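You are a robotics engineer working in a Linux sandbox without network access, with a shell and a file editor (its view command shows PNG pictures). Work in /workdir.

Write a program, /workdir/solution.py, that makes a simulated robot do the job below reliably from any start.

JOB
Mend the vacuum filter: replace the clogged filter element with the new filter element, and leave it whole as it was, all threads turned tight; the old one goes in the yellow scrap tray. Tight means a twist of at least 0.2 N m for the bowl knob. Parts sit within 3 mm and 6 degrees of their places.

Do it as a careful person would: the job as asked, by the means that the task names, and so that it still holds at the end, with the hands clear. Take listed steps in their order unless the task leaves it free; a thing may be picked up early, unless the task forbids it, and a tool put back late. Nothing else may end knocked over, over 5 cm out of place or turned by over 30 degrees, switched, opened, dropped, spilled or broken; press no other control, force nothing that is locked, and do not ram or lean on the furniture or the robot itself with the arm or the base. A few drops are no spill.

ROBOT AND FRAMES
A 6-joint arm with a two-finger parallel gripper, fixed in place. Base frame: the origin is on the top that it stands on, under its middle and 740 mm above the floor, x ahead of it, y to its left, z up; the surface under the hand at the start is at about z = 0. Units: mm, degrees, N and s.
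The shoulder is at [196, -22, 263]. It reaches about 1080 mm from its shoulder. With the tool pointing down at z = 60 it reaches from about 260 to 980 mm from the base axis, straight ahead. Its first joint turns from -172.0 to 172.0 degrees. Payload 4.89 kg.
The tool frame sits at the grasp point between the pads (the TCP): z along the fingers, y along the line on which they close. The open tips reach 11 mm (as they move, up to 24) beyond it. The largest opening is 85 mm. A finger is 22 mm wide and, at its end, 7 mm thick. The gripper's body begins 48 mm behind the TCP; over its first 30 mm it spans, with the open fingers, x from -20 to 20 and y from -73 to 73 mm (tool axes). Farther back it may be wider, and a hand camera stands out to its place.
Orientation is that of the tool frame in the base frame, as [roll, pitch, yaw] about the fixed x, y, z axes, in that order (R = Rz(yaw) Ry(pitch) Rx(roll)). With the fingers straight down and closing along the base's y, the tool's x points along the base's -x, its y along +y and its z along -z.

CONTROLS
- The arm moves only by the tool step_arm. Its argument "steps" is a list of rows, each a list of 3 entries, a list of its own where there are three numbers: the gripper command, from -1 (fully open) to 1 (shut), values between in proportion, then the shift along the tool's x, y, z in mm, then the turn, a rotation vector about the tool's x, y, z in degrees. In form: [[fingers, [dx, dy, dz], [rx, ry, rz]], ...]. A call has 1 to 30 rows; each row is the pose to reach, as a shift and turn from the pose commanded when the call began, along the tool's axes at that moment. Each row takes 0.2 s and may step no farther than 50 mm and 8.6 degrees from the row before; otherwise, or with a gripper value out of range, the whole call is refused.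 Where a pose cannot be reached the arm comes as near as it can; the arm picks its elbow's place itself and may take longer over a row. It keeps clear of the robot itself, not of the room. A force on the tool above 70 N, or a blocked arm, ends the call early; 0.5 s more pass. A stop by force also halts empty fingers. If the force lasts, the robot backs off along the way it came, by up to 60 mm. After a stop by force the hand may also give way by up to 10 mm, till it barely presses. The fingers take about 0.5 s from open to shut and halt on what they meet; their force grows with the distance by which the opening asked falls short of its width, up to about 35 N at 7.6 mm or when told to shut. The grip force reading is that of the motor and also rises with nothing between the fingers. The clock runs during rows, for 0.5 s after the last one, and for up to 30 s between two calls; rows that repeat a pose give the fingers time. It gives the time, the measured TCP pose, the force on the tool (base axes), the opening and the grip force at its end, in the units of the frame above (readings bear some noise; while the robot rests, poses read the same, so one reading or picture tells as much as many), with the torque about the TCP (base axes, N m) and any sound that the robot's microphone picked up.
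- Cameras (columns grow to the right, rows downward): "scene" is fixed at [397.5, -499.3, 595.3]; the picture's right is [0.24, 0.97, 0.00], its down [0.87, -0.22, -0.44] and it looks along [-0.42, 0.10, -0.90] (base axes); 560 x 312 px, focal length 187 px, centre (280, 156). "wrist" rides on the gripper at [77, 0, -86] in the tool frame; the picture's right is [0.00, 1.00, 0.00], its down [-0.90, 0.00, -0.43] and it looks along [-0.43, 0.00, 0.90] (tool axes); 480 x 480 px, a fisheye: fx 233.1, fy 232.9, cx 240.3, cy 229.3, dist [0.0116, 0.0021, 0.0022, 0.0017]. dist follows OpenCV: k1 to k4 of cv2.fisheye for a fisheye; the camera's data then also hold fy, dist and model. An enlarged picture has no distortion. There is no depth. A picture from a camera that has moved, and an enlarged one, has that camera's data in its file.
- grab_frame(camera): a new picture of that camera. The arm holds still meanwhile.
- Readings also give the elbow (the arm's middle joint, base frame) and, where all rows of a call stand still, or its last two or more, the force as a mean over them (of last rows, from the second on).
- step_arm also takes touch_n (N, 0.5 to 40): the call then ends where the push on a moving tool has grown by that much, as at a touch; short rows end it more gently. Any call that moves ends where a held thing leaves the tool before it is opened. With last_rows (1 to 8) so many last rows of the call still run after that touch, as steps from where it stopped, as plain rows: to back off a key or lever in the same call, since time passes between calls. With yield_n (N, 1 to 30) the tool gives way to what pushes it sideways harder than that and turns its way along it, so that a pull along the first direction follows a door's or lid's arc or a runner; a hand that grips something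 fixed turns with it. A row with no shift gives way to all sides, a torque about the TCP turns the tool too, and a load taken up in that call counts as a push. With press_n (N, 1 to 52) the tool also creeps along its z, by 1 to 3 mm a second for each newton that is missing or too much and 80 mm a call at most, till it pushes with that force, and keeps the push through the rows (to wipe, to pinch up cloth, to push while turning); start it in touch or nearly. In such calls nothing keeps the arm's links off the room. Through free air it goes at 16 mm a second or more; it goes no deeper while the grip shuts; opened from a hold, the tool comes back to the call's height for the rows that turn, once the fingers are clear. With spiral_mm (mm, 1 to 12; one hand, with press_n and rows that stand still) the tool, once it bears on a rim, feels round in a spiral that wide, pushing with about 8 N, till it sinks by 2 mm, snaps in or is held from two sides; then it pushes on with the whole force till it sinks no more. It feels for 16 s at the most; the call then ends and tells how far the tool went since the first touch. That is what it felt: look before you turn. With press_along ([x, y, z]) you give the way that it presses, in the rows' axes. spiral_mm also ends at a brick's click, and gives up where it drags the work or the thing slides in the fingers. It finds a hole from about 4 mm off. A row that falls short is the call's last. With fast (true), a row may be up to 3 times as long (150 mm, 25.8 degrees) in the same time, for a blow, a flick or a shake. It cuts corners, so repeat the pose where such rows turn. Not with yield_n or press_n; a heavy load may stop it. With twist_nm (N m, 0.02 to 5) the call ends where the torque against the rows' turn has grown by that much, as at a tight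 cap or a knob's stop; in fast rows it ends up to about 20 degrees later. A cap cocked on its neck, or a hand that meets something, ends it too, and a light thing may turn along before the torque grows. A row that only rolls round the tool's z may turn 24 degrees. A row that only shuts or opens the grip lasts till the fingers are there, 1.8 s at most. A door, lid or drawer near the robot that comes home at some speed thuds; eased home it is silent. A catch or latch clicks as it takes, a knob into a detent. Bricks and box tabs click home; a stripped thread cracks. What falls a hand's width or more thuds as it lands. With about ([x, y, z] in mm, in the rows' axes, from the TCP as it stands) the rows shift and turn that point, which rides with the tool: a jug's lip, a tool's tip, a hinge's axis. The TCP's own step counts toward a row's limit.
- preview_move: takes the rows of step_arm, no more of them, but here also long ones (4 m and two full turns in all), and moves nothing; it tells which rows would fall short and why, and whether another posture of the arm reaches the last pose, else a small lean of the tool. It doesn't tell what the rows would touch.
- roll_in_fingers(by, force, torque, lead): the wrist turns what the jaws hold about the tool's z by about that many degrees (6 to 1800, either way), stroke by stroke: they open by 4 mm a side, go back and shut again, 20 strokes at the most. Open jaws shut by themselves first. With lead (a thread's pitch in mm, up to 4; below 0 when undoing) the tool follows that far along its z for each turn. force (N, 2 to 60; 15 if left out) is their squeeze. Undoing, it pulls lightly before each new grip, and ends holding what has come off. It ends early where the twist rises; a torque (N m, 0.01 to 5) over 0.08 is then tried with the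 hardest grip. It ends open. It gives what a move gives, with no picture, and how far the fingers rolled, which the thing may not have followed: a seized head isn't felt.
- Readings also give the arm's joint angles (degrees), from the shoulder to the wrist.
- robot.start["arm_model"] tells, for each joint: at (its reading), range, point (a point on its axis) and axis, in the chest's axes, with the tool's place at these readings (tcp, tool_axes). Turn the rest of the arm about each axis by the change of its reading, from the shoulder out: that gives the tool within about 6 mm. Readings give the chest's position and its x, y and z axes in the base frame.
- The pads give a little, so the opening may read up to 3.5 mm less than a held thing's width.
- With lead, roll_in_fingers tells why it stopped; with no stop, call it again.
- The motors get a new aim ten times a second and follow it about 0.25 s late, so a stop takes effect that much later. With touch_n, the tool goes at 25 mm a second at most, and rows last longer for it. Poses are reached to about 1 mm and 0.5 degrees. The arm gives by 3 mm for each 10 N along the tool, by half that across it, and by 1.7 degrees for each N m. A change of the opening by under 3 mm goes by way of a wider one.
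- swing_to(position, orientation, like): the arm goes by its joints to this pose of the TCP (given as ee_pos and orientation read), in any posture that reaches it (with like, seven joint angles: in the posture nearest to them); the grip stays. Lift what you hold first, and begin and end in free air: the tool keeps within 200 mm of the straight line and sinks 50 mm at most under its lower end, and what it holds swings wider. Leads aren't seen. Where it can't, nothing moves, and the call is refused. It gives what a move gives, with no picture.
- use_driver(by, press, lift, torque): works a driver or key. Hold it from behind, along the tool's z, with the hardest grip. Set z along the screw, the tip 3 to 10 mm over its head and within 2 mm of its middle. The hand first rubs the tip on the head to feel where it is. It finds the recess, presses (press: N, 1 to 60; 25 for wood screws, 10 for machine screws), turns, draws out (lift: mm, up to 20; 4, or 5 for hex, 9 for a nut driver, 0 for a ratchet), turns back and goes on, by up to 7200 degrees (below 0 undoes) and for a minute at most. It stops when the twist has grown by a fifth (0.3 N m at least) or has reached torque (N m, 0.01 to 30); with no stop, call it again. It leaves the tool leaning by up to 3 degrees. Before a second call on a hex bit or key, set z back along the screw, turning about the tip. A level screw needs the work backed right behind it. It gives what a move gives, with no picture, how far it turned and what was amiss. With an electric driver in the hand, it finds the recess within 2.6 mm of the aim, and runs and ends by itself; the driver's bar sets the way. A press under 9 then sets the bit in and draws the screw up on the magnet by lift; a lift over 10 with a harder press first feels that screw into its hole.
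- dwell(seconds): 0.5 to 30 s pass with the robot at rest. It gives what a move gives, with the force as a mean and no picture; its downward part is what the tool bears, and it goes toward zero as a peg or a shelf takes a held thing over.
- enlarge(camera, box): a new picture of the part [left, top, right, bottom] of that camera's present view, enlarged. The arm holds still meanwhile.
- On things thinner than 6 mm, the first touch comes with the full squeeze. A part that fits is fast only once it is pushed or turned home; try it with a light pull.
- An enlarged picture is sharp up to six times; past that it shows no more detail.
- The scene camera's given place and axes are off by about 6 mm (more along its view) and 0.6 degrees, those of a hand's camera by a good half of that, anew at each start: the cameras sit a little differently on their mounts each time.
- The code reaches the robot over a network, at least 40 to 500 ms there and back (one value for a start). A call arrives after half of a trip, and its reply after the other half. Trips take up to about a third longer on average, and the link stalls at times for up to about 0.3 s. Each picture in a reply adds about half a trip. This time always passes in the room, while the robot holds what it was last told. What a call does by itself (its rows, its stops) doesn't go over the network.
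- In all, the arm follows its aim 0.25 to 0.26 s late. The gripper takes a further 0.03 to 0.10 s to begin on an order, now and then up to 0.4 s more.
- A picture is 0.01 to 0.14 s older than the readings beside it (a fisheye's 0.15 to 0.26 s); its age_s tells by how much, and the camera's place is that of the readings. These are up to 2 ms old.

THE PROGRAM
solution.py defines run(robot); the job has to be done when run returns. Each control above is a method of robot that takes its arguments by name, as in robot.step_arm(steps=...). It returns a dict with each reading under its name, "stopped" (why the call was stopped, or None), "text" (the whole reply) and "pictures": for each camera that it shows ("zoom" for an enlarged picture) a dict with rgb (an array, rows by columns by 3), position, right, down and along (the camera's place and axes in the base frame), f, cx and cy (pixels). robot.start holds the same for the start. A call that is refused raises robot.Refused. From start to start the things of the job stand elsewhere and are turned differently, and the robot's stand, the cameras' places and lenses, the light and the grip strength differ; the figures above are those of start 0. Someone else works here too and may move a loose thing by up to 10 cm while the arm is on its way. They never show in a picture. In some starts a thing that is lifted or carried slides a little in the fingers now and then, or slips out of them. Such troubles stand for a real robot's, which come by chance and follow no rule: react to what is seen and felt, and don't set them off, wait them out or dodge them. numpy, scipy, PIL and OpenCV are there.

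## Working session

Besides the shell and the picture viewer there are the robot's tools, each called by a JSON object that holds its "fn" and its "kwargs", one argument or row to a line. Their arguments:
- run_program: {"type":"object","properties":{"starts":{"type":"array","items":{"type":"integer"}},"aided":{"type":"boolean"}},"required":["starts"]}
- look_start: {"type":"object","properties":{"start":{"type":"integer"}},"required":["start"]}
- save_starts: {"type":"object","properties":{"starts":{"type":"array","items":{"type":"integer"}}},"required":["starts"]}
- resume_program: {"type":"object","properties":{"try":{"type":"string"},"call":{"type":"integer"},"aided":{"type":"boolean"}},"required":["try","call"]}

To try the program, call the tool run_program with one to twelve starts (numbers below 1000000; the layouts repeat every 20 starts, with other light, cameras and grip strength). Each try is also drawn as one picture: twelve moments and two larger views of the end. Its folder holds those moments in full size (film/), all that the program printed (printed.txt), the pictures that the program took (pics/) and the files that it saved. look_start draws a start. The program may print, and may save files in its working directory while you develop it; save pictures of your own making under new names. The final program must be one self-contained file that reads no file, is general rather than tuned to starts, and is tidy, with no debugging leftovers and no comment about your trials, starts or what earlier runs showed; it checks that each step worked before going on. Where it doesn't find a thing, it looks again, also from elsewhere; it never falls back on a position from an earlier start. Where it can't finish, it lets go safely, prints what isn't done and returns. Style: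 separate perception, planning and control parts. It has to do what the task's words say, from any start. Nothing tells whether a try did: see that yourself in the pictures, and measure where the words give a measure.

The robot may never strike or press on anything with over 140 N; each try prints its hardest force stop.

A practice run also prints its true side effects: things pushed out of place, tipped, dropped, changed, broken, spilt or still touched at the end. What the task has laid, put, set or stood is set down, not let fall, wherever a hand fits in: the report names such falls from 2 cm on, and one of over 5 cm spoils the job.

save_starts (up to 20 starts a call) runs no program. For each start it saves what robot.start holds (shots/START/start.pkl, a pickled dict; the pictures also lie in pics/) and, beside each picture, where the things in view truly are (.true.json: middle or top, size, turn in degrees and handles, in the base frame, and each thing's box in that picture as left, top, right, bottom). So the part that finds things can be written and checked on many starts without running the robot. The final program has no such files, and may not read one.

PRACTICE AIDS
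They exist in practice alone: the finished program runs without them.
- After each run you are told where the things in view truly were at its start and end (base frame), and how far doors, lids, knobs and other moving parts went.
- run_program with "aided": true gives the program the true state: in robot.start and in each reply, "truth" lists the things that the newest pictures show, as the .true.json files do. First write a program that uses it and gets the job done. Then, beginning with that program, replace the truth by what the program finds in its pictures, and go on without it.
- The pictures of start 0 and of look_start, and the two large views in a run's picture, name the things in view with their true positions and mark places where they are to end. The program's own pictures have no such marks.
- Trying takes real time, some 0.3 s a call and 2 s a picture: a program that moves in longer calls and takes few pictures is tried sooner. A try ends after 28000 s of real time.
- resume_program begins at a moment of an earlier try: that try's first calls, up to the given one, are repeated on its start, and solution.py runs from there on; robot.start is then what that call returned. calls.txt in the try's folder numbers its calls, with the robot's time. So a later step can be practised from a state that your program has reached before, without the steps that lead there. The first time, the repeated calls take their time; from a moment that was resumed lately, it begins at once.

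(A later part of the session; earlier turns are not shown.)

View /workdir/my/wr_a.png

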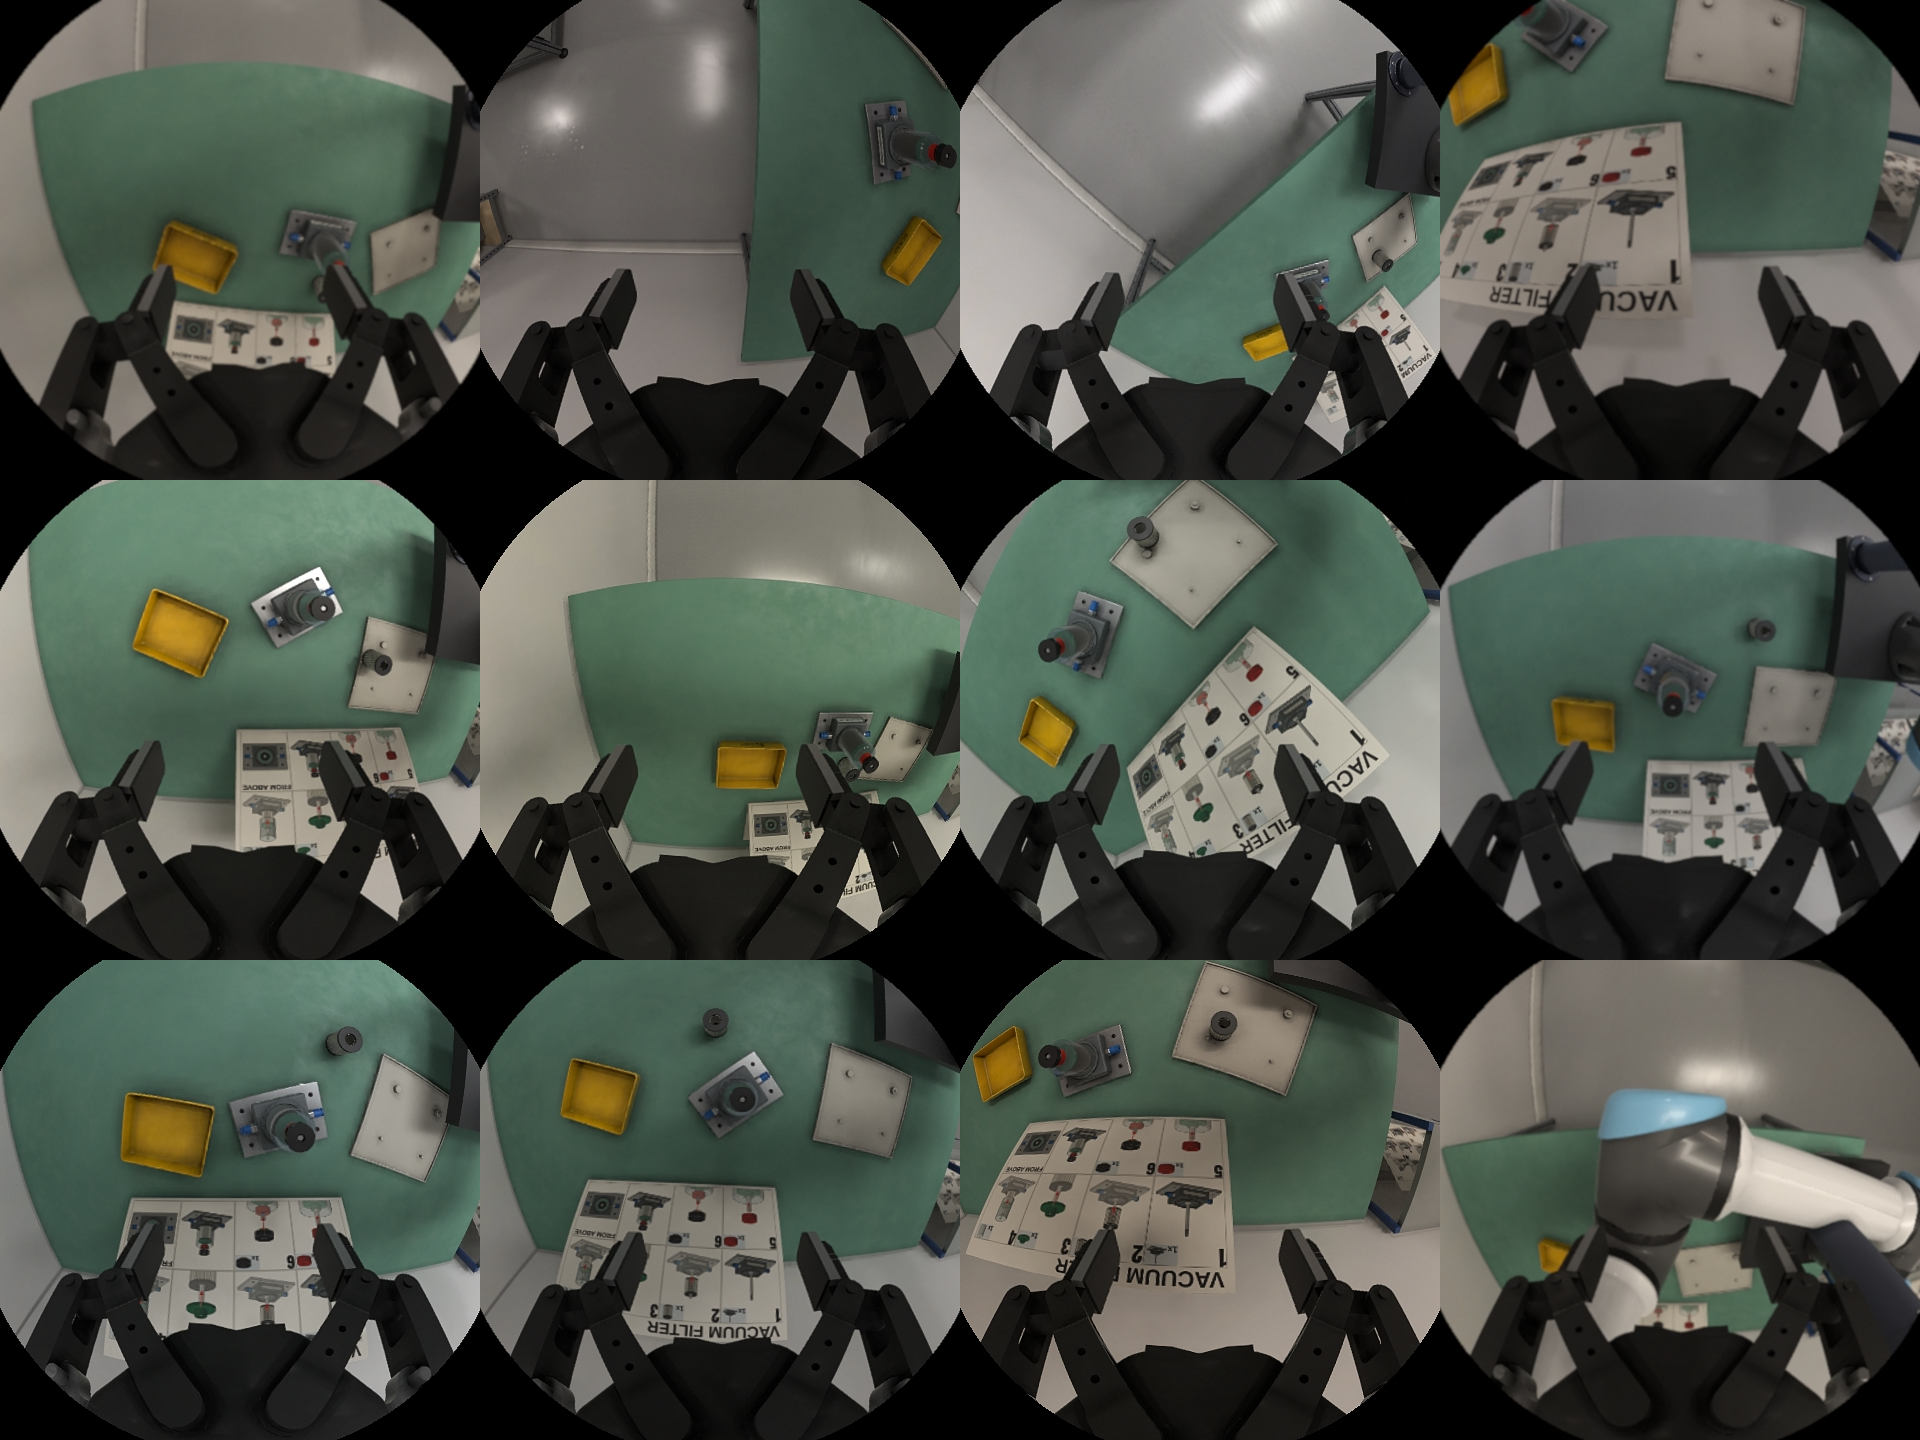

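```bash
cd /workdir; cat > my/lib0.py <<'EOF'
import numpy as np, json, pickle
from scipy.spatial.transform import Rotation as Rot
from PIL import Image

def rmat(o): return Rot.from_euler('xyz', o, degrees=True).as_matrix()
def down(yaw):
    """tool pointing down, its x axis at heading yaw"""
    c,s=np.cos(np.radians(yaw)),np.sin(np.radians(yaw))
    return np.array([[c,s,0],[s,-c,0],[0,0,-1.]])
class Arm:
    def __init__(s,robot):
        s.r=robot; s.last=robot.start; s.g=-1; s.n=0
    @property
    def p(s): return np.array(s.last['ee_pos'],float)
    @property
    def R(s): return rmat(s.last['orientation'])
    def call(s,name,show=True,**k):
        o=getattr(s.r,name)(**k)
        if 'ee_pos' in o: s.last=o
        if show:
            kk={a:b for a,b in k.items() if a!='steps'}
            t=[l for l in o['text'].split('\n') if not l.startswith(('chest','elbow','pictures'))]
            print('>>',name,kk,'|',' | '.join(t))
        return o
    def move(s,p,R=None,g=None,step=40,rstep=8,hold=0,show=False,**k):
        if g is not None: s.g=g
        p=np.array(p,float)
        for it in range(6):
            p0,R0=s.p,s.R
            Rt=R0 if R is None else R
            d=R0.T@(p-p0); rv=Rot.from_matrix(R0.T@Rt).as_rotvec(degrees=True)
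            n=int(max(1,np.ceil(np.linalg.norm(d)/step),np.ceil(np.linalg.norm(rv)/rstep)))
            m=min(n,30-hold)
            rows=[[s.g,(d*i/n).tolist(),(rv*i/n).tolist()] for i in range(1,m+1)]
            rows+=[rows[-1]]*hold
            o=s.call('step_arm',show=show,steps=rows,**k)
            if m==n or o['stopped']: break
        return o
    def grip(s,g,n=1,show=True):
        s.g=g
        return s.call('step_arm',show=show,steps=[[g,[0,0,0],[0,0,0]]]*n)
def project(pic,P):
    P=np.atleast_2d(np.array(P,float))-pic['position']
    x,y,z=P@pic['right'],P@pic['down'],P@pic['along']
    if pic.get('model')=='fisheye':
        r=np.hypot(x,y)+1e-9; t=np.arctan2(r,z); k=pic['dist']
        td=t*(1+k[0]*t**2+k[1]*t**4+k[2]*t**6+k[3]*t**8)
        return np.stack([pic['cx']+pic['f']*td*x/r,pic['cy']+pic['fy']*td*y/r],1)
    return np.stack([pic['cx']+pic['f']*x/z,pic['cy']+pic['f']*y/z],1)
def zoom(a,P,half,name=None):
    w=a.last['pictures'].get('wrist') if 'pictures' in a.last else None
    if w is None: w=a.r.grab_frame(camera='wrist')['pictures']['wrist']
    u,v=project(w,P)[0]
    o=a.r.enlarge(camera='wrist',box=[int(u-half),int(v-half),int(u+half),int(v+half)])
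    z=o['pictures']['zoom']
    if name: Image.fromarray(z['rgb']).save(name+'.png')
    return z
def look_pose(target,campos):
    """tool pose whose camera at campos looks at target"""
    target=np.array(target,float);campos=np.array(campos,float)
    al=(target-campos);al/=np.linalg.norm(al)
    ri=np.cross([0,0,1.],al); ri/=np.linalg.norm(ri)
    dn=np.cross(al,ri)
    C=np.array([[0,1,0],[-.9033,0,-.4291],[-.4291,0,.9033]]).T
    R=np.stack([ri,dn,al],1)@C.T
    R=Rot.from_matrix(R).as_matrix()
    return campos-R@np.array([77,0,-86.]),R
EOF
cat my/lib0.py > solution.py; cat >> solution.py <<'EOF'
def run(robot):
    a=Arm(robot)
    T={t['name']:t for t in robot.start['truth']} if isinstance(robot.start['truth'],list) else robot.start['truth']
    print(T)
    a.move([250,-560,330],down(180))
    p,R=look_pose([530,-560,133],[260,-560,330]); print(p,R)
    o=a.move(p,R,show=True); print(o.keys(), o['pictures'].keys())
    o=robot.grab_frame(camera='wrist'); print(o.keys(),o['text'])
    o=robot.enlarge(camera='wrist',box=[90,80,390,380]); print(o.keys(),o['text'],{k:(v if k!='rgb' else v.shape) for k,v in o['pictures']['zoom'].items()})
    for b in ([90,100,240,250],[240,100,390,250],[90,200,240,350],[240,200,390,350]):
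        robot.enlarge(camera='wrist',box=b)
    a.move([150,-453,330],down(180))
    p,R=look_pose([234,-453,90],[40,-453,200]); print(p,R)
    p,R=look_pose([234,-453,90],[90,-453,260]); print(p,R)
    a.move(p,R,show=True)
    zoom(a,[234,-453,90],80)
    a.move([234,-453,200],down(180),show=True)
    zoom(a,[234,-453,120],50)
    a.move([234,-453,300],down(180),show=True)
    a.move([310,-425,200],down(180),show=True)
    zoom(a,[359,-425,30],40)
    a.move([260,-220,200],down(180),show=True)
    zoom(a,[260,-220,0],120)
EOF
```

```text
(no output)
```

{"fn": "run_program", "kwargs": {
  "starts": [0],
  "aided": true
}}

```text
start 0: the program ran to its end; ended at 20 s after 22 calls; force stops 0; side effects: none; picture: runs/003_start0/film.png
truly, at the start (base frame, mm): filter head middle [234.0, -453.0, 72.0], turned -100.0 degrees; new filter element middle [359.0, -425.0, 28.0], turned -82.0 degrees; baffle plate middle [234.0, -453.0, 104.0], turned -100.0 degrees; filter bowl middle [234.0, -453.0, 78.0], turned -100.0 degrees; bowl knob middle [234.0, -453.0, 137.0], turned -100.0 degrees; clogged filter element middle [234.0, -453.0, 68.0], turned -100.0 degrees; yellow scrap tray top [277.0, -712.0, 4.0], turned -115.0 degrees; scrap tray middle [277.0, -712.0, 18.0], turned -115.0 degrees
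truly, at the end (base frame, mm): filter head middle [234.0, -453.0, 72.0], turned -100.0 degrees; new filter element middle [359.0, -425.0, 28.0], turned -82.0 degrees; baffle plate middle [234.0, -453.0, 104.0], turned -100.0 degrees; filter bowl middle [234.0, -453.0, 78.0], turned -100.0 degrees; sealing ring middle [234.0, -453.0, 122.0], turned -100.0 degrees; bowl knob middle [234.0, -453.0, 137.0], turned -100.0 degrees; clogged filter element middle [234.0, -453.0, 68.0], turned -100.0 degrees; yellow scrap tray top [277.0, -712.0, 4.0], turned -115.0 degrees; filter parts tray middle [279.0, -189.0, 10.0], turned -69.0 degrees
gles', 'elbow', "joints allow a turn about the tool's z of", 'chest position', 'chest axes', 'truth', 'pictures']) dict_keys([])
dict_keys(['stopped', 'text', 'taken', 'truth', 'pictures']) taken
dict_keys(['stopped', 'text', '1.16 times; it has an f, cx and cy of its own', 'truth', 'pictures']) 1.16 times; it has an f, cx and cy of its own {'position': array([ 260.5, -562.9,  330.1]), 'right': array([-3.1e-03,  1.0e+00,  7.0e-04]), 'down': array([0.5905, 0.0013, 0.8071]), 'along': array([ 0.8071,  0.0029, -0.5905]), 'f': 269.4, 'cx': 240.5, 'cy': 238.3, 'age_s': 0.183, 'rgb': (480, 480, 3)}
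[ 152.41919119 -453.          173.7907373 ] [[-0.81878231  0.          0.57410411]
 [ 0.          1.          0.        ]
 [-0.57410411  0.         -0.81878231]]
[ 186.47701697 -453.          196.6187315 ] [[-0.96656806  0.          0.25641019]
 [ 0.          1.          0.        ]
 [-0.25641019  0.         -0.96656806]]
>> step_arm {} | time: 10.1 | ee_pos: [188.0, -452.9, 198.4] | orientation: [179.5, 14.3, 179.9] | force: [0.3, 0.1, -1.4] | ft_torque: [0.05, -0.02, -0.01] | finger_gap: 85.4 | grip_force: 0.0 | joint angles: [-98.4, 5.0, 0.0, 124.4, 126.7, 75.9, -98.7] | joints allow a turn about the tool's z of: [270.0, -70.0]
>> step_arm {} | time: 12.4 | ee_pos: [234.7, -452.1, 201.8] | orientation: [-179.9, 0.4, 179.9] | force: [0.0, -0.4, 0.0] | ft_torque: [-0.02, 0.02, -0.01] | finger_gap: 85.4 | grip_force: 0.1 | joint angles: [-85.1, 7.5, 0.0, 120.4, 128.0, 89.6, -85.1] | joints allow a turn about the tool's z of: [260.0, -90.0]
>> step_arm {} | time: 14.8 | ee_pos: [232.5, -453.9, 298.1] | orientation: [-179.9, -0.1, -179.6] | force: [0.6, -0.7, -0.4] | ft_torque: [-0.01, 0.01, -0.02] | finger_gap: 85.4 | grip_force: 0.1 | joint angles: [-85.2, 0.5, 0.0, 111.7, 112.2, 90.1, -85.6] | joints allow a turn about the tool's z of: [260.0, -90.0]
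>> step_arm {} | time: 16.4 | ee_pos: [311.3, -424.7, 199.6] | orientation: [179.8, 0.0, 179.9] | force: [0.4, 0.0, -0.2] | ft_torque: [0.0, 0.03, 0.04] | finger_gap: 85.4 | grip_force: 0.1 | joint angles: [-75.2, 9.0, 0.0, 118.9, 127.7, 89.9, -75.1] | joints allow a turn about the tool's z of: [250.0, -100.0]
>> step_arm {} | time: 19.3 | ee_pos: [261.1, -220.6, 200.8] | orientation: [-179.8, 0.0, 179.8] | force: [-1.0, -0.2, 0.0] | ft_torque: [0.03, 0.0, -0.02] | finger_gap: 85.4 | grip_force: 0.0 | joint angles: [-74.2, -22.5, 0.0, 145.5, 123.1, 90.1, -74.1] | joints allow a turn about the tool's z of: [250.0, -100.0]
```

```bash
cd /workdir/runs/003_start0; ls . pics; cat calls.txt; cut -c1-600 printed.txt | head -20; python -c "
from PIL import Image
import glob
f=sorted(glob.glob('pics/*zoom*.png'));print(f)
W=Image.new('RGB',(480*3,480*3))
for i,n in enumerate(f):
    W.paste(Image.open(n),((i%3)*480,(i//3)*480))
W.save('../../my/v.png')
"
```

```text
.:
calls.txt
film
film.png
pics
printed.txt
solution.py

pics:
000_scene.json
000_scene.png
000_wrist.json
000_wrist.png
003_wrist.json
003_wrist.png
004_zoom.json
004_zoom.png
005_zoom.json
005_zoom.png
006_zoom.json
006_zoom.png
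008_zoom.json
008_zoom.png
009_zoom.json
009_zoom.png
012_wrist.json
012_wrist.png
013_zoom.json
013_zoom.png
016_wrist.json
016_wrist.png
017_zoom.json
017_zoom.png
021_wrist.json
021_wrist.png
022_zoom.json
022_zoom.png
024_wrist.json
024_wrist.png
025_zoom.json
025_zoom.png
1 1.7 s step_arm
2 3.4 s step_arm
3 3.8 s grab_frame
4 4.2 s enlarge
5 4.7 s enlarge
6 5.2 s enlarge
7 5.6 s enlarge
8 6.1 s enlarge
9 8.5 s step_arm
10 10.1 s step_arm
11 10.4 s grab_frame
12 10.9 s enlarge
13 12.4 s step_arm
14 12.7 s grab_frame
15 13.2 s enlarge
16 14.8 s step_arm
17 16.4 s step_arm
18 16.6 s grab_frame
19 17.1 s enlarge
20 19.3 s step_arm
21 19.6 s grab_frame
22 20.1 s enlarge
{'filter head': {'name': 'filter head', 'centre': [234.0, -453.0, 72.0], 'size': [150.0, 100.0, 144.0], 'yaw': -100.0, 'tilt': 0, 'foot_top_z': [0.0, 144.0]}, 'new filter element': {'name': 'new filter element', 'centre': [359.0, -425.0, 28.0], 'size': [40.0, 40.0, 56.0], 'yaw': -82.0, 'tilt': 0, 'foot_top_z': [0.0, 56.0]}, 'baffle plate': {'name': 'baffle plate', 'centre': [234.0, -453.0, 104.0], 'size': [44.0, 44.0, 15.0], 'yaw': -100.0, 'tilt': 0, 'foot_top_z': [96.0, 111.0]}, 'filter bowl': {'name': 'filter bowl', 'centre': [234.0, -453.0, 78.0], 'size': [57.0, 57.0, 76.0], 'yaw': -100.0, 
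[ 368.68761602 -560.          291.1155285 ] [[-0.87902521  0.          0.47677528]
 [ 0.          1.          0.        ]
 [-0.47677528  0.         -0.87902521]]
>> step_arm {} | time: 3.4 | ee_pos: [368.4, -561.6, 290.5] | orientation: [179.9, 28.3, -179.9] | force: [1.0, 0.1, 1.1] | ft_torque: [-0.05, 0.01, -0.02] | finger_gap: 85.4 | grip_force: 0.1 | joint angles: [-84.0, 17.3, 0.0, 98.4, 118.8, 61.9, -83.4] | joints allow a turn about the tool's z of: [250.0, -90.0]
dict_keys(['stopped', 'text', 'time', 'ee_pos', 'orientation', 'force', 'ft_torque', 'finger_gap', 'grip_force', 'joint angles', 'elbow', "joints allow a turn about the tool's z of", 'chest position', 'chest axes', 'truth', 'pictures']) dict_keys([])
dict_keys(['stopped', 'text', 'taken', 'truth', 'pictures']) taken
dict_keys(['stopped', 'text', '1.16 times; it has an f, cx and cy of its own', 'truth', 'pictures']) 1.16 times; it has an f, cx and cy of its own {'position': array([ 260.5, -562.9,  330.1]), 'right': array([-3.1e-03,  1.0e+00,  7.0e-04]), 'down': array([0.5905, 0.0013, 0.8071]), 'along': array([ 0.8071,  0.0029, -0.5905]), 'f': 269.4, 'cx': 240.5, 'cy': 238.3, 'age_s': 0.183, 'rgb': (480, 480, 3)}
[ 152.41919119 -453.          173.7907373 ] [[-0.81878231  0.          0.57410411]
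 [ 0.          1.          0.        ]
 [-0.57410411  0.         -0.81878231]]
[ 186.47701697 -453.          196.6187315 ] [[-0.96656806  0.          0.25641019]
 [ 0.          1.          0.        ]
 [-0.25641019  0.         -0.96656806]]
>> step_arm {} | time: 10.1 | ee_pos: [188.0, -452.9, 198.4] | orientation: [179.5, 14.3, 179.9] | force: [0.3, 0.1, -1.4] | ft_torque: [0.05, -0.02, -0.01] | finger_gap: 85.4 | grip_force: 0.0 | joint angles: [-98.4, 5.0, 0.0, 124.4, 126.7, 75.9, -98.7] | joints allow a turn about the tool's z of: [270.0, -70.0]
>> step_arm {} | time: 12.4 | ee_pos: [234.7, -452.1, 201.8] | orientation: [-179.9, 0.4, 179.9] | force: [0.0, -0.4, 0.0] | ft_torque: [-0.02, 0.02, -0.01] | finger_gap: 85.4 | grip_force: 0.1 | joint angles: [-85.1, 7.5, 0.0, 120.4, 128.0, 89.6, -85.1] | joints allow a turn about the tool's z of: [260.0, -90.0]
>> step_arm {} | time: 14.8 | ee_pos: [232.5, -453.9, 298.1] | orientation: [-179.9, -0.1, -179.6] | force: [0.6, -0.7, -0.4] | ft_torque: [-0.01, 0.01, -0.02] | finger_gap: 85.4 | grip_force: 0.1 | joint angles: [-85.2, 0.5, 0.0, 111.7, 112.2, 90.1, -85.6] | joints allow a turn about the tool's z of: [260.0, -90.0]
>> step_arm {} | time: 16.4 | ee_pos: [311.3, -424.7, 199.6] | orientation: [179.8, 0.0, 179.9] | force: [0.4, 0.0, -0.2] | ft_torque: [0.0, 0.03, 0.04] | finger_gap: 85.4 | grip_force: 0.1 | joint angles: [-75.2, 9.0, 0.0, 118.9, 127.7, 89.9, -75.1] | joints allow a turn about the tool's z of: [250.0, -100.0]
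>> step_arm {} | time: 19.3 | ee_pos: [261.1, -220.6, 200.8] | orientation: [-179.8, 0.0, 179.8] | force: [-1.0, -0.2, 0.0] | ft_torque: [0.03, 0.0, -0.02] | finger_gap: 85.4 | grip_force: 0.0 | joint angles: [-74.2, -22.5, 0.0, 145.5, 123.1, 90.1, -74.1] | joints allow a turn about the tool's z of: [250.0, -100.0]
['pics/004_zoom.png', 'pics/005_zoom.png', 'pics/006_zoom.png', 'pics/008_zoom.png', 'pics/009_zoom.png', 'pics/013_zoom.png', 'pics/017_zoom.png', 'pics/022_zoom.png', 'pics/025_zoom.png']
```

View /workdir/my/v.png

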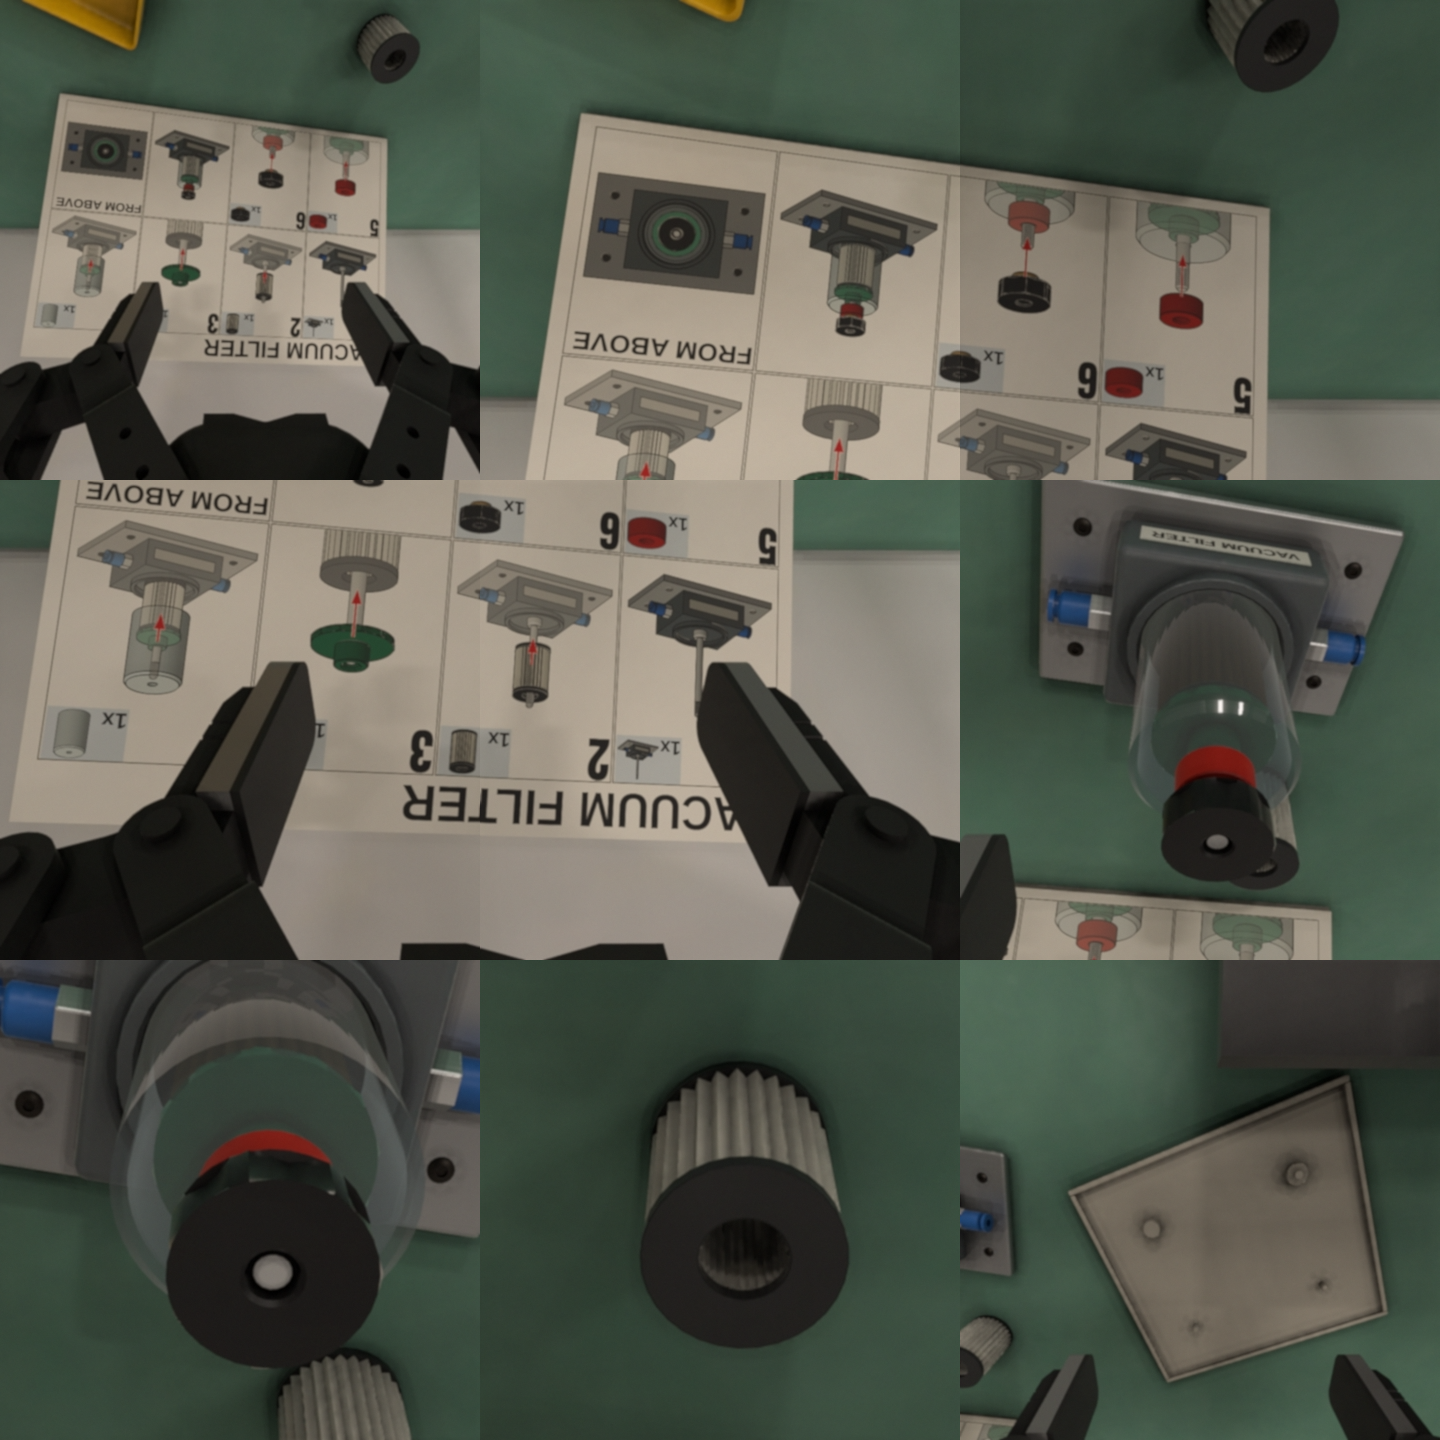

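```bash
cd /workdir; cat >> my/lib0.py <<'EOF'
def brief(o):
    return ' '.join(str(o.get(k)) for k in ('time','ee_pos','orientation','force','ft_torque','finger_gap','grip_force','stopped'))
def settle(a,p,R,n=3,tol=.3,show=False):
    for i in range(n):
        o=a.move(p,R,hold=1)
        if show: print('  settle',np.round(a.p-p,2),np.round(Rot.from_matrix(a.R@R.T).as_rotvec(degrees=True),2))
        if np.linalg.norm(a.p-p)<tol: break
def gcmd(w): return float(np.clip(1-2*w/85,-1,1))
EOF
cat my/lib0.py > solution.py; cat >> solution.py <<'EOF'
def run(robot):
    a=Arm(robot); D=down(180); c=np.array([234,-453,0.])
    a.move(c+[0,0,330],D)
    a.move(c+[0,0,190],D); print(brief(a.last))
    for i in range(3): print(brief(robot.dwell(seconds=.5)))
    a.call('dwell',seconds=.5,show=False)
    settle(a,c+[0,0,190],D,n=5,tol=0,show=True)
    for d in [.3,.3,.3,.3,-.3,-.3,-.3,-.3,1,1,-1,-1]:
        o=a.call('step_arm',show=False,steps=[[-1,[d,0,0],[0,0,0]]]); print(d,brief(o))
    for g in [-.5,0,.5,.8,1,-1]:
        print(g,brief(a.grip(g,show=False)))
    settle(a,c+[0,0,150],D,show=True)
    a.grip(gcmd(46))
    zoom(a,c+[0,0,135],80)
    a.call('roll_in_fingers',by=-720,lead=-1.25,force=25,torque=1.0)
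    zoom(a,c+[0,0,135],80)
    a.call('roll_in_fingers',by=-1800,lead=-1.25,force=25)
    zoom(a,c+[0,0,135],80)
    print(a.last['truth'])
EOF
```

```text
(no output)
```

{"fn": "run_program", "kwargs": {
  "starts": [0],
  "aided": true
}}

```text
start 0: the program ran to its end; ended at 178 s after 41 calls; force stops 0; side effects: none; picture: runs/004_start0/film.png
truly, at the start (base frame, mm): filter head middle [234.0, -453.0, 72.0], turned -100.0 degrees; new filter element middle [359.0, -425.0, 28.0], turned -82.0 degrees; baffle plate middle [234.0, -453.0, 104.0], turned -100.0 degrees; filter bowl middle [234.0, -453.0, 78.0], turned -100.0 degrees; bowl knob middle [234.0, -453.0, 137.0], turned -100.0 degrees; clogged filter element middle [234.0, -453.0, 68.0], turned -100.0 degrees; yellow scrap tray top [277.0, -712.0, 4.0], turned -115.0 degrees; scrap tray middle [277.0, -712.0, 18.0], turned -115.0 degrees
truly, at the end (base frame, mm): filter head middle [234.0, -452.0, 72.0], turned -100.0 degrees; new filter element middle [359.0, -425.0, 28.0], turned -82.0 degrees; baffle plate middle [234.0, -453.0, 104.0], turned -100.0 degrees; filter bowl middle [234.0, -452.0, 78.0], turned -100.0 degrees; sealing ring middle [234.0, -452.0, 122.0], turned -100.0 degrees; bowl knob middle [234.0, -452.0, 143.0], turned 144.0 degrees; clogged filter element middle [234.0, -453.0, 68.0], turned -100.0 degrees; yellow scrap tray top [277.0, -712.0, 4.0], turned -115.0 degrees; scrap tray middle [277.0, -712.0, 18.0], turned -115.0 degrees; filter parts tray middle [279.0, -189.0, 10.0], turned -69.0 degrees; filter leaflet middle [540.0, -586.0, 133.0], turned -98.0 degrees
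, 0.19] | ft_torque: [0.0, 0.04, 0.0] | finger_gap: 46.0 | grip_force: 0.0 | joint angles: [-85.0, 13.3, 0.0, 123.3, 136.6, 90.0, -85.1] | joints allow a turn about the tool's z of: [260.0, -90.0]
>> roll_in_fingers {'by': -720, 'lead': -1.25, 'force': 25, 'torque': 1.0} | time: 101.2 | ee_pos: [234.0, -452.8, 153.2] | orientation: [179.5, -0.3, -179.9] | force: [-0.2, -0.4, 0.8] | mean force: [0.07, 0.15, -0.11] | ft_torque: [0.02, 0.03, 0.02] | finger_gap: 49.5 | grip_force: 0.1 | joint angles: [-84.9, 13.0, 0.0, 122.8, 135.3, 90.2, -85.0] | fingers rolled: -720.0 | strokes: 5
>> roll_in_fingers {'by': -1800, 'lead': -1.25, 'force': 25} | time: 176.8 | ee_pos: [233.8, -452.6, 157.0] | orientation: [179.8, 0.0, -110.3] | force: [-0.7, -1.0, 0.0] | mean force: [0.11, -0.15, 0.28] | ft_torque: [-0.02, 0.0, 0.01] | finger_gap: 48.6 | grip_force: 0.2 | joint angles: [-84.9, 12.4, 0.0, 123.0, 135.3, 90.2, -154.6] | fingers rolled: -970.0 | strokes: 6
[{'name': 'filter head', 'centre': [234.0, -452.0, 72.0], 'size': [150.0, 100.0, 144.0], 'yaw': -100.0, 'tilt': 0, 'foot_top_z': [0.0, 144.0]}, {'name': 'new filter element', 'centre': [359.0, -425.0, 28.0], 'size': [40.0, 40.0, 56.0], 'yaw': -82.0, 'tilt': 0, 'foot_top_z': [0.0, 56.0]}, {'name': 'baffle plate', 'centre': [234.0, -453.0, 104.0], 'size': [44.0, 44.0, 15.0], 'yaw': -100.0, 'tilt': 0, 'foot_top_z': [96.0, 111.0]}, {'name': 'filter bowl', 'centre': [234.0, -452.0, 78.0], 'size': [57.0, 57.0, 76.0], 'yaw': -100.0, 'tilt': 0, 'foot_top_z': [40.0, 116.0]}, {'name': 'sealing ring', 'centre': [234.0, -452.0, 122.0], 'size': [26.0, 26.0, 12.0], 'yaw': -100.0, 'tilt': 0, 'foot_top_z': [116.0, 128.0]}, {'name': 'bowl knob', 'centre': [234.0, -452.0, 143.0], 'size': [34.0, 34.0, 18.0], 'yaw': 144.0, 'tilt': 0, 'foot_top_z':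 [134.0, 152.0]}, {'name': 'clogged filter element', 'centre': [234.0, -453.0, 68.0], 'size': [40.0, 40.0, 56.0], 'yaw': -100.0, 'tilt': 0, 'foot_top_z': [40.0, 96.0]}, {'name': 'yellow scrap tray', 'top': [277.0, -712.0, 4.0], 'size': [134.0, 104.0], 'yaw': -115.0}, {'name': 'scrap tray', 'centre': [277.0, -712.0, 18.0], 'size': [150.0, 120.0, 35.0], 'yaw': -115.0, 'tilt': 0, 'foot_top_z': [0.0, 35.0]}, {'name': 'filter parts tray', 'centre': [279.0, -189.0, 10.0], 'size': [220.0, 200.0, 20.0], 'yaw': -69.0, 'tilt': 0, 'foot_top_z': [0.0, 20.0]}, {'name': 'filter leaflet', 'centre': [540.0, -586.0, 133.0], 'size': [420.0, 193.0, 265.0], 'yaw': -98.0, 'tilt': 0, 'foot_top_z': [0.0, 265.0]}]
```

```bash
cd /workdir/runs/004_start0; cut -c1-420 printed.txt | head -34; cat > /workdir/my/sheet.py <<'EOF'
import sys,glob
from PIL import Image,ImageDraw
def sheet(files,out='/workdir/my/v.png',cols=4,size=400):
    n=len(files); cols=min(cols,n); rows=(n+cols-1)//cols
    W=Image.new('RGB',(size*cols,size*rows))
    for i,f in enumerate(files):
        im=Image.open(f).convert('RGB'); im.thumbnail((size,size),Image.LANCZOS)
        ImageDraw.Draw(im).text((3,3),f.split('/')[-1],fill=(255,255,0))
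        W.paste(im,((i%cols)*size,(i//cols)*size))
    W.save(out)
if __name__=='__main__':
    cols=int(sys.argv[1]);size=int(sys.argv[2]); sheet(sys.argv[3:],cols=cols,size=size)
EOF
python /workdir/my/sheet.py 3 400 pics/*zoom.png
```

```text
3.5 [235.0, -453.6, 189.0] [179.9, 0.0, -180.0] [1.0, 0.1, 0.9] [-0.05, 0.0, -0.02] 85.4 0.1 None
4.8 [235.0, -453.6, 189.4] [180.0, 0.0, -180.0] [0.2, 0.5, -0.2] [0.01, 0.01, 0.0] 85.4 0.0 None
6.1 [235.0, -453.6, 189.4] [180.0, 0.0, -180.0] [0.8, 0.3, 0.5] [-0.02, 0.0, 0.02] 85.4 0.0 None
7.4 [235.0, -453.6, 189.4] [180.0, 0.0, -180.0] [-0.1, 0.0, -0.5] [0.0, 0.01, 0.01] 85.4 0.0 None
  settle [-0.3  0.8  1.1] [0. 0. 0.]
  settle [-0.7 -0.2 -0.2] [0. 0. 0.]
  settle [ 0.5 -0.4 -0.1] [0. 0. 0.]
  settle [-0.8  0.   0.6] [0. 0. 0.]
  settle [ 0.7  0.8 -0.1] [0. 0. 0.]
0.3 15.7 [234.7, -452.2, 190.0] [180.0, 0.0, -180.0] [0.0, 0.0, -0.5] [0.0, 0.02, -0.05] 85.4 0.0 None
0.3 16.8 [234.7, -452.2, 190.0] [180.0, 0.0, -180.0] [-0.1, 0.4, -0.3] [-0.02, 0.0, -0.01] 85.4 0.0 None
0.3 17.8 [234.5, -452.2, 190.7] [180.0, 0.0, -180.0] [-0.7, -0.9, 0.3] [0.02, 0.03, 0.0] 85.4 0.0 None
0.3 18.8 [234.7, -452.6, 189.5] [180.0, 0.0, -180.0] [0.1, 0.3, -1.1] [0.01, 0.02, -0.02] 85.4 0.0 None
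-0.3 19.8 [234.6, -452.4, 190.8] [180.0, 0.0, -180.0] [-0.4, 1.2, 0.2] [-0.01, 0.0, -0.02] 85.4 0.0 None
-0.3 20.8 [234.6, -452.4, 190.7] [180.0, 0.0, -180.0] [-0.4, -0.2, -0.2] [0.03, 0.01, -0.02] 85.4 0.0 None
-0.3 21.8 [234.6, -452.4, 190.7] [180.0, 0.0, -180.0] [-0.3, -0.2, 0.2] [0.0, -0.01, -0.01] 85.4 0.2 None
-0.3 22.8 [235.8, -451.6, 190.7] [180.0, 0.0, -180.0] [-0.7, 0.0, 0.2] [0.01, 0.02, 0.0] 85.4 0.0 None
1 23.8 [234.8, -451.4, 190.6] [180.0, 0.0, -180.0] [0.5, -0.2, -0.1] [0.0, 0.01, 0.0] 85.4 0.0 None
1 24.8 [233.6, -452.3, 190.6] [180.0, 0.0, -180.0] [-0.7, 0.0, 0.4] [-0.02, 0.0, 0.0] 85.4 0.1 None
-1 25.9 [234.6, -452.5, 190.5] [180.0, 0.0, -180.0] [0.1, 0.4, -0.1] [0.02, 0.0, -0.03] 85.4 0.1 None
-1 26.9 [234.5, -452.4, 190.5] [180.0, 0.0, -180.0] [-0.5, -0.4, -0.4] [0.01, 0.01, -0.02] 85.4 0.1 None
-0.5 28.1 [234.5, -452.5, 190.5] [180.0, 0.0, -180.0] [1.0, 0.4, 0.4] [0.01, -0.01, 0.02] 63.9 0.1 None
0 29.3 [234.5, -452.5, 190.5] [180.0, 0.0, -180.0] [0.1, 0.3, -0.4] [-0.02, -0.01, -0.01] 42.2 0.0 None
0.5 30.5 [234.5, -452.4, 190.5] [180.0, 0.0, -180.0] [-0.1, 0.3, -0.1] [0.0, 0.01, 0.02] 21.5 0.0 None
0.8 31.7 [234.5, -452.4, 190.5] [180.0, 0.0, -180.0] [0.7, -0.2, -0.3] [-0.01, 0.01, 0.01] 8.1 0.0 None
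1 32.9 [234.5, -452.5, 190.5] [180.0, 0.0, -180.0] [0.9, -0.1, 0.0] [-0.01, -0.02, 0.0] 0.2 26.0 None
-1 34.5 [234.5, -452.5, 190.4] [180.0, 0.0, -180.0] [-0.8, 0.9, 0.6] [0.01, -0.04, 0.0] 85.1 0.0 None
  settle [ 0.7  0.9 -0.4] [0. 0. 0.]
  settle [-0.4  0.   0.7] [0. 0. 0.]
  settle [ 0.1 -0.8 -0.1] [0. 0. 0.]
>> step_arm {} | time: 39.5 | ee_pos: [234.0, -453.7, 149.9] | orientation: [180.0, 0.0, -180.0] | force: [0.7, 0.7, 0.0] | mean force: [-0.01, -0.1, 0.19] | ft_torque: [0.0, 0.04, 0.0] | finger_gap: 46.0 | grip_force: 0.0 | joint angles: [-85.0, 13.3, 0.0, 123.3, 136.6, 90.0, -85.1] | joints allow a turn about the tool's z of: [260.0, -90.0]
>> roll_in_fingers {'by': -720, 'lead': -1.25, 'force': 25, 'torque': 1.0} | time: 101.2 | ee_pos: [234.0, -452.8, 153.2] | orientation: [179.5, -0.3, -179.9] | force: [-0.2, -0.4, 0.8] | mean force: [0.07, 0.15, -0.11] | ft_torque: [0.02, 0.03, 0.02] | finger_gap: 49.5 | grip_force: 0.1 | joint angles: [-84.9, 13.0, 0.0, 122.8, 135.3, 90.2, -85.0] | fingers rolled: -720.0 | strokes: 5
>> roll_in_fingers {'by': -1800, 'lead': -1.25, 'force': 25} | time: 176.8 | ee_pos: [233.8, -452.6, 157.0] | orientation: [179.8, 0.0, -110.3] | force: [-0.7, -1.0, 0.0] | mean force: [0.11, -0.15, 0.28] | ft_torque: [-0.02, 0.0, 0.01] | finger_gap: 48.6 | grip_force: 0.2 | joint angles: [-84.9, 12.4, 0.0, 123.0, 135.3, 90.2, -154.6] | fingers rolled: -970.0 | strokes: 6
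[{'name': 'filter head', 'centre': [234.0, -452.0, 72.0], 'size': [150.0, 100.0, 144.0], 'yaw': -100.0, 'tilt': 0, 'foot_top_z': [0.0, 144.0]}, {'name': 'new filter element', 'centre': [359.0, -425.0, 28.0], 'size': [40.0, 40.0, 56.0], 'yaw': -82.0, 'tilt': 0, 'foot_top_z': [0.0, 56.0]}, {'name': 'baffle plate', 'centre': [234.0, -453.0, 104.0], 'size': [44.0, 44.0, 15.0], 'yaw': -100.0, 'tilt': 0, 'foot_top_z': [96.
```

View /workdir/my/v.png

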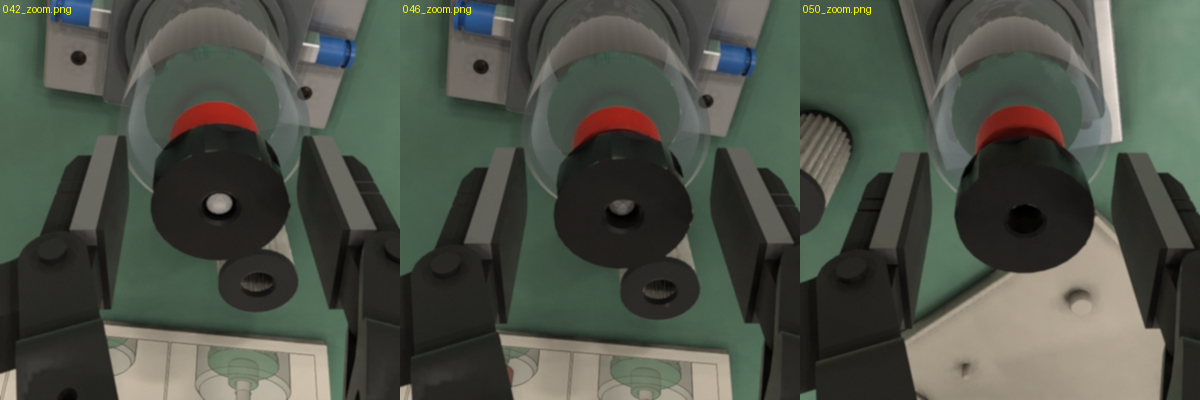

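```bash
cd /workdir; tail -5 runs/004_start0/calls.txt; cat >> my/lib0.py <<'EOF'
def truth(a,names=None):
    o=a.r.grab_frame(camera='wrist')
    T={t['name']:t for t in o['truth']}
    print('   truth',{n:(t['centre'],t['yaw'],t['tilt']) for n,t in T.items() if 'centre' in t and (names is None or any(x in n for x in names))})
    return T
EOF
cat my/lib0.py > solution.py; cat >> solution.py <<'EOF'
def run(robot):
    a=Arm(robot); D=down(180); c=np.array([234,-452.5,0.])
    a.g=gcmd(48)
    for i in range(6):
        o=a.call('roll_in_fingers',by=-1800,lead=-1.25,force=25)
        truth(a,['knob','head'])
        if o['finger_gap']<40: break
    zoom(a,c+[0,0,145],80)
EOF
```

```text
37 101.5 s grab_frame
38 102.0 s enlarge
39 176.8 s roll_in_fingers
40 177.1 s grab_frame
41 177.6 s enlarge
```

{"fn": "resume_program", "kwargs": {
  "try": "runs/004_start0",
  "call": 39,
  "aided": true
}}

```text
start 0: the program ran to its end; ended at 222 s after 4 calls; force stops 0; side effects: vf knob is still touched; picture: runs/005_start0/film.png
truly, at the start (base frame, mm): filter head middle [234.0, -453.0, 72.0], turned -100.0 degrees; new filter element middle [359.0, -425.0, 28.0], turned -82.0 degrees; baffle plate middle [234.0, -453.0, 104.0], turned -100.0 degrees; filter bowl middle [234.0, -453.0, 78.0], turned -100.0 degrees; bowl knob middle [234.0, -453.0, 137.0], turned -100.0 degrees; clogged filter element middle [234.0, -453.0, 68.0], turned -100.0 degrees; yellow scrap tray top [277.0, -712.0, 4.0], turned -115.0 degrees; scrap tray middle [277.0, -712.0, 18.0], turned -115.0 degrees
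truly, at the end (base frame, mm): filter head middle [234.0, -452.0, 72.0], turned -100.0 degrees; new filter element middle [359.0, -425.0, 28.0], turned -82.0 degrees; baffle plate middle [234.0, -452.0, 104.0], turned -100.0 degrees; filter bowl middle [234.0, -452.0, 78.0], turned -100.0 degrees; sealing ring middle [234.0, -452.0, 122.0], turned -100.0 degrees; bowl knob middle [234.0, -453.0, 149.0], turned -35.0 degrees; clogged filter element middle [234.0, -452.0, 68.0], turned -100.0 degrees; yellow scrap tray top [277.0, -712.0, 4.0], turned -115.0 degrees; scrap tray middle [277.0, -712.0, 18.0], turned -115.0 degrees; filter parts tray middle [279.0, -189.0, 10.0], turned -69.0 degrees; filter leaflet middle [540.0, -586.0, 133.0], turned -98.0 degrees
>> roll_in_fingers {'by': -1800, 'lead': -1.25, 'force': 25} | time: 220.3 | ee_pos: [233.9, -452.4, 162.8] | orientation: [-179.5, 0.3, -110.3] | force: [0.1, -0.4, 0.2] | ft_torque: [0.03, 0.01, 0.01] | finger_gap: 32.9 | grip_force: 34.9 | joint angles: [-85.3, 11.6, 0.0, 122.8, 134.4, 89.5, -155.0] | fingers rolled: -720.0 | strokes: 5 | stopped: it has come off its thread and is still held
   truth {'filter head': ([234.0, -452.0, 72.0], -100.0, 0), 'bowl knob': ([234.0, -453.0, 149.0], -35.0, 0)}
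```

```bash
cd /workdir; d=$(ls -d runs/*/ | tail -1); cut -c1-600 $d/printed.txt; tail -4 $d/calls.txt
```

```text
>> roll_in_fingers {'by': -1800, 'lead': -1.25, 'force': 25} | time: 220.3 | ee_pos: [233.9, -452.4, 162.8] | orientation: [-179.5, 0.3, -110.3] | force: [0.1, -0.4, 0.2] | ft_torque: [0.03, 0.01, 0.01] | finger_gap: 32.9 | grip_force: 34.9 | joint angles: [-85.3, 11.6, 0.0, 122.8, 134.4, 89.5, -155.0] | fingers rolled: -720.0 | strokes: 5 | stopped: it has come off its thread and is still held
   truth {'filter head': ([234.0, -452.0, 72.0], -100.0, 0), 'bowl knob': ([234.0, -453.0, 149.0], -35.0, 0)}
40 220.3 s roll_in_fingers
41 220.6 s grab_frame
42 221.1 s grab_frame
43 221.5 s enlarge
```

```bash
cd /workdir; cat my/lib0.py > solution.py; cat >> solution.py <<'EOF'
def tipz(w):
    return 11+(np.sqrt(57.15**2-(37.6-(85-w)/2)**2)-43.04)*13/14.1
def inhand(a,name,dz=15):
    o=a.r.enlarge(camera='wrist',box=[160,200,320,360])
    Image.fromarray(o['pictures']['zoom']['rgb']).save(name+'.png')
def put(a,xy,ztcp,w):
    D=down(180)
    a.move([*a.p[:2],max(a.p[2],200)],D)
    a.move([*xy,a.p[2]],D)
    a.move([*xy,ztcp+8],D)
    a.move([*xy,ztcp-5],D,step=3,touch_n=3,show=True)
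    a.grip(gcmd(w+16),show=False)
    a.move([*xy,200],D)
def run(robot):
    a=Arm(robot); D=down(180); c=np.array([234,-452.5,0.]); a.g=1
    a.move(a.p+[0,0,25],step=10,show=True)
    a.move([*a.p[:2],200],D)
    inhand(a,'h_knob')
    put(a,[130,-560],22.8,34)
    truth(a,['knob'])
    zoom(a,c+[0,0,135],40)
    for name,w,ztip,zb,xy in [('ring',26,118,116,[130,-640]),('bowl',57,88,40,[110,-460]),('baffle',18,102.5,96,[110,-370]),('old',40,81,40,[277,-712])]:
        a.move(c+[0,0,200],D,g=gcmd(min(85,w+20)))
        zoom(a,c+[0,0,120],60,'b_'+name)
        z=ztip+tipz(w)
        a.move(c+[0,0,z],D,step=15)
        a.grip(1)
        inhand(a,'h0_'+name)
        a.move(c+[0,0,z+(144-zb)+12],D,step=12,show=True)
        inhand(a,'h_'+name)
        put(a,xy,z-zb+(4 if name=='old' else 0),w)
        truth(a)
    a.move(c+[0,0,200],D,g=-1)
    zoom(a,c+[0,0,120],60,'b_rod')
    p,R=look_pose(c+[0,0,80],c+[-150,0,250]); a.move(p,R); zoom(a,c+[0,0,85],75,'s_rod')
    for name,xy,h in [('knob',[130,-560],9),('ring',[130,-640],6),('bowl',[110,-460],38),('baffle',[110,-370],7)]:
        a.move([xy[0]-40,xy[1],200],D); zoom(a,[*xy,h],40,'t_'+name)
        p,R=look_pose([*xy,h],[xy[0]-190,xy[1],200]); a.move(p,R);  zoom(a,[*xy,h],40,'s_'+name)
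EOF
```

```text
(no output)
```

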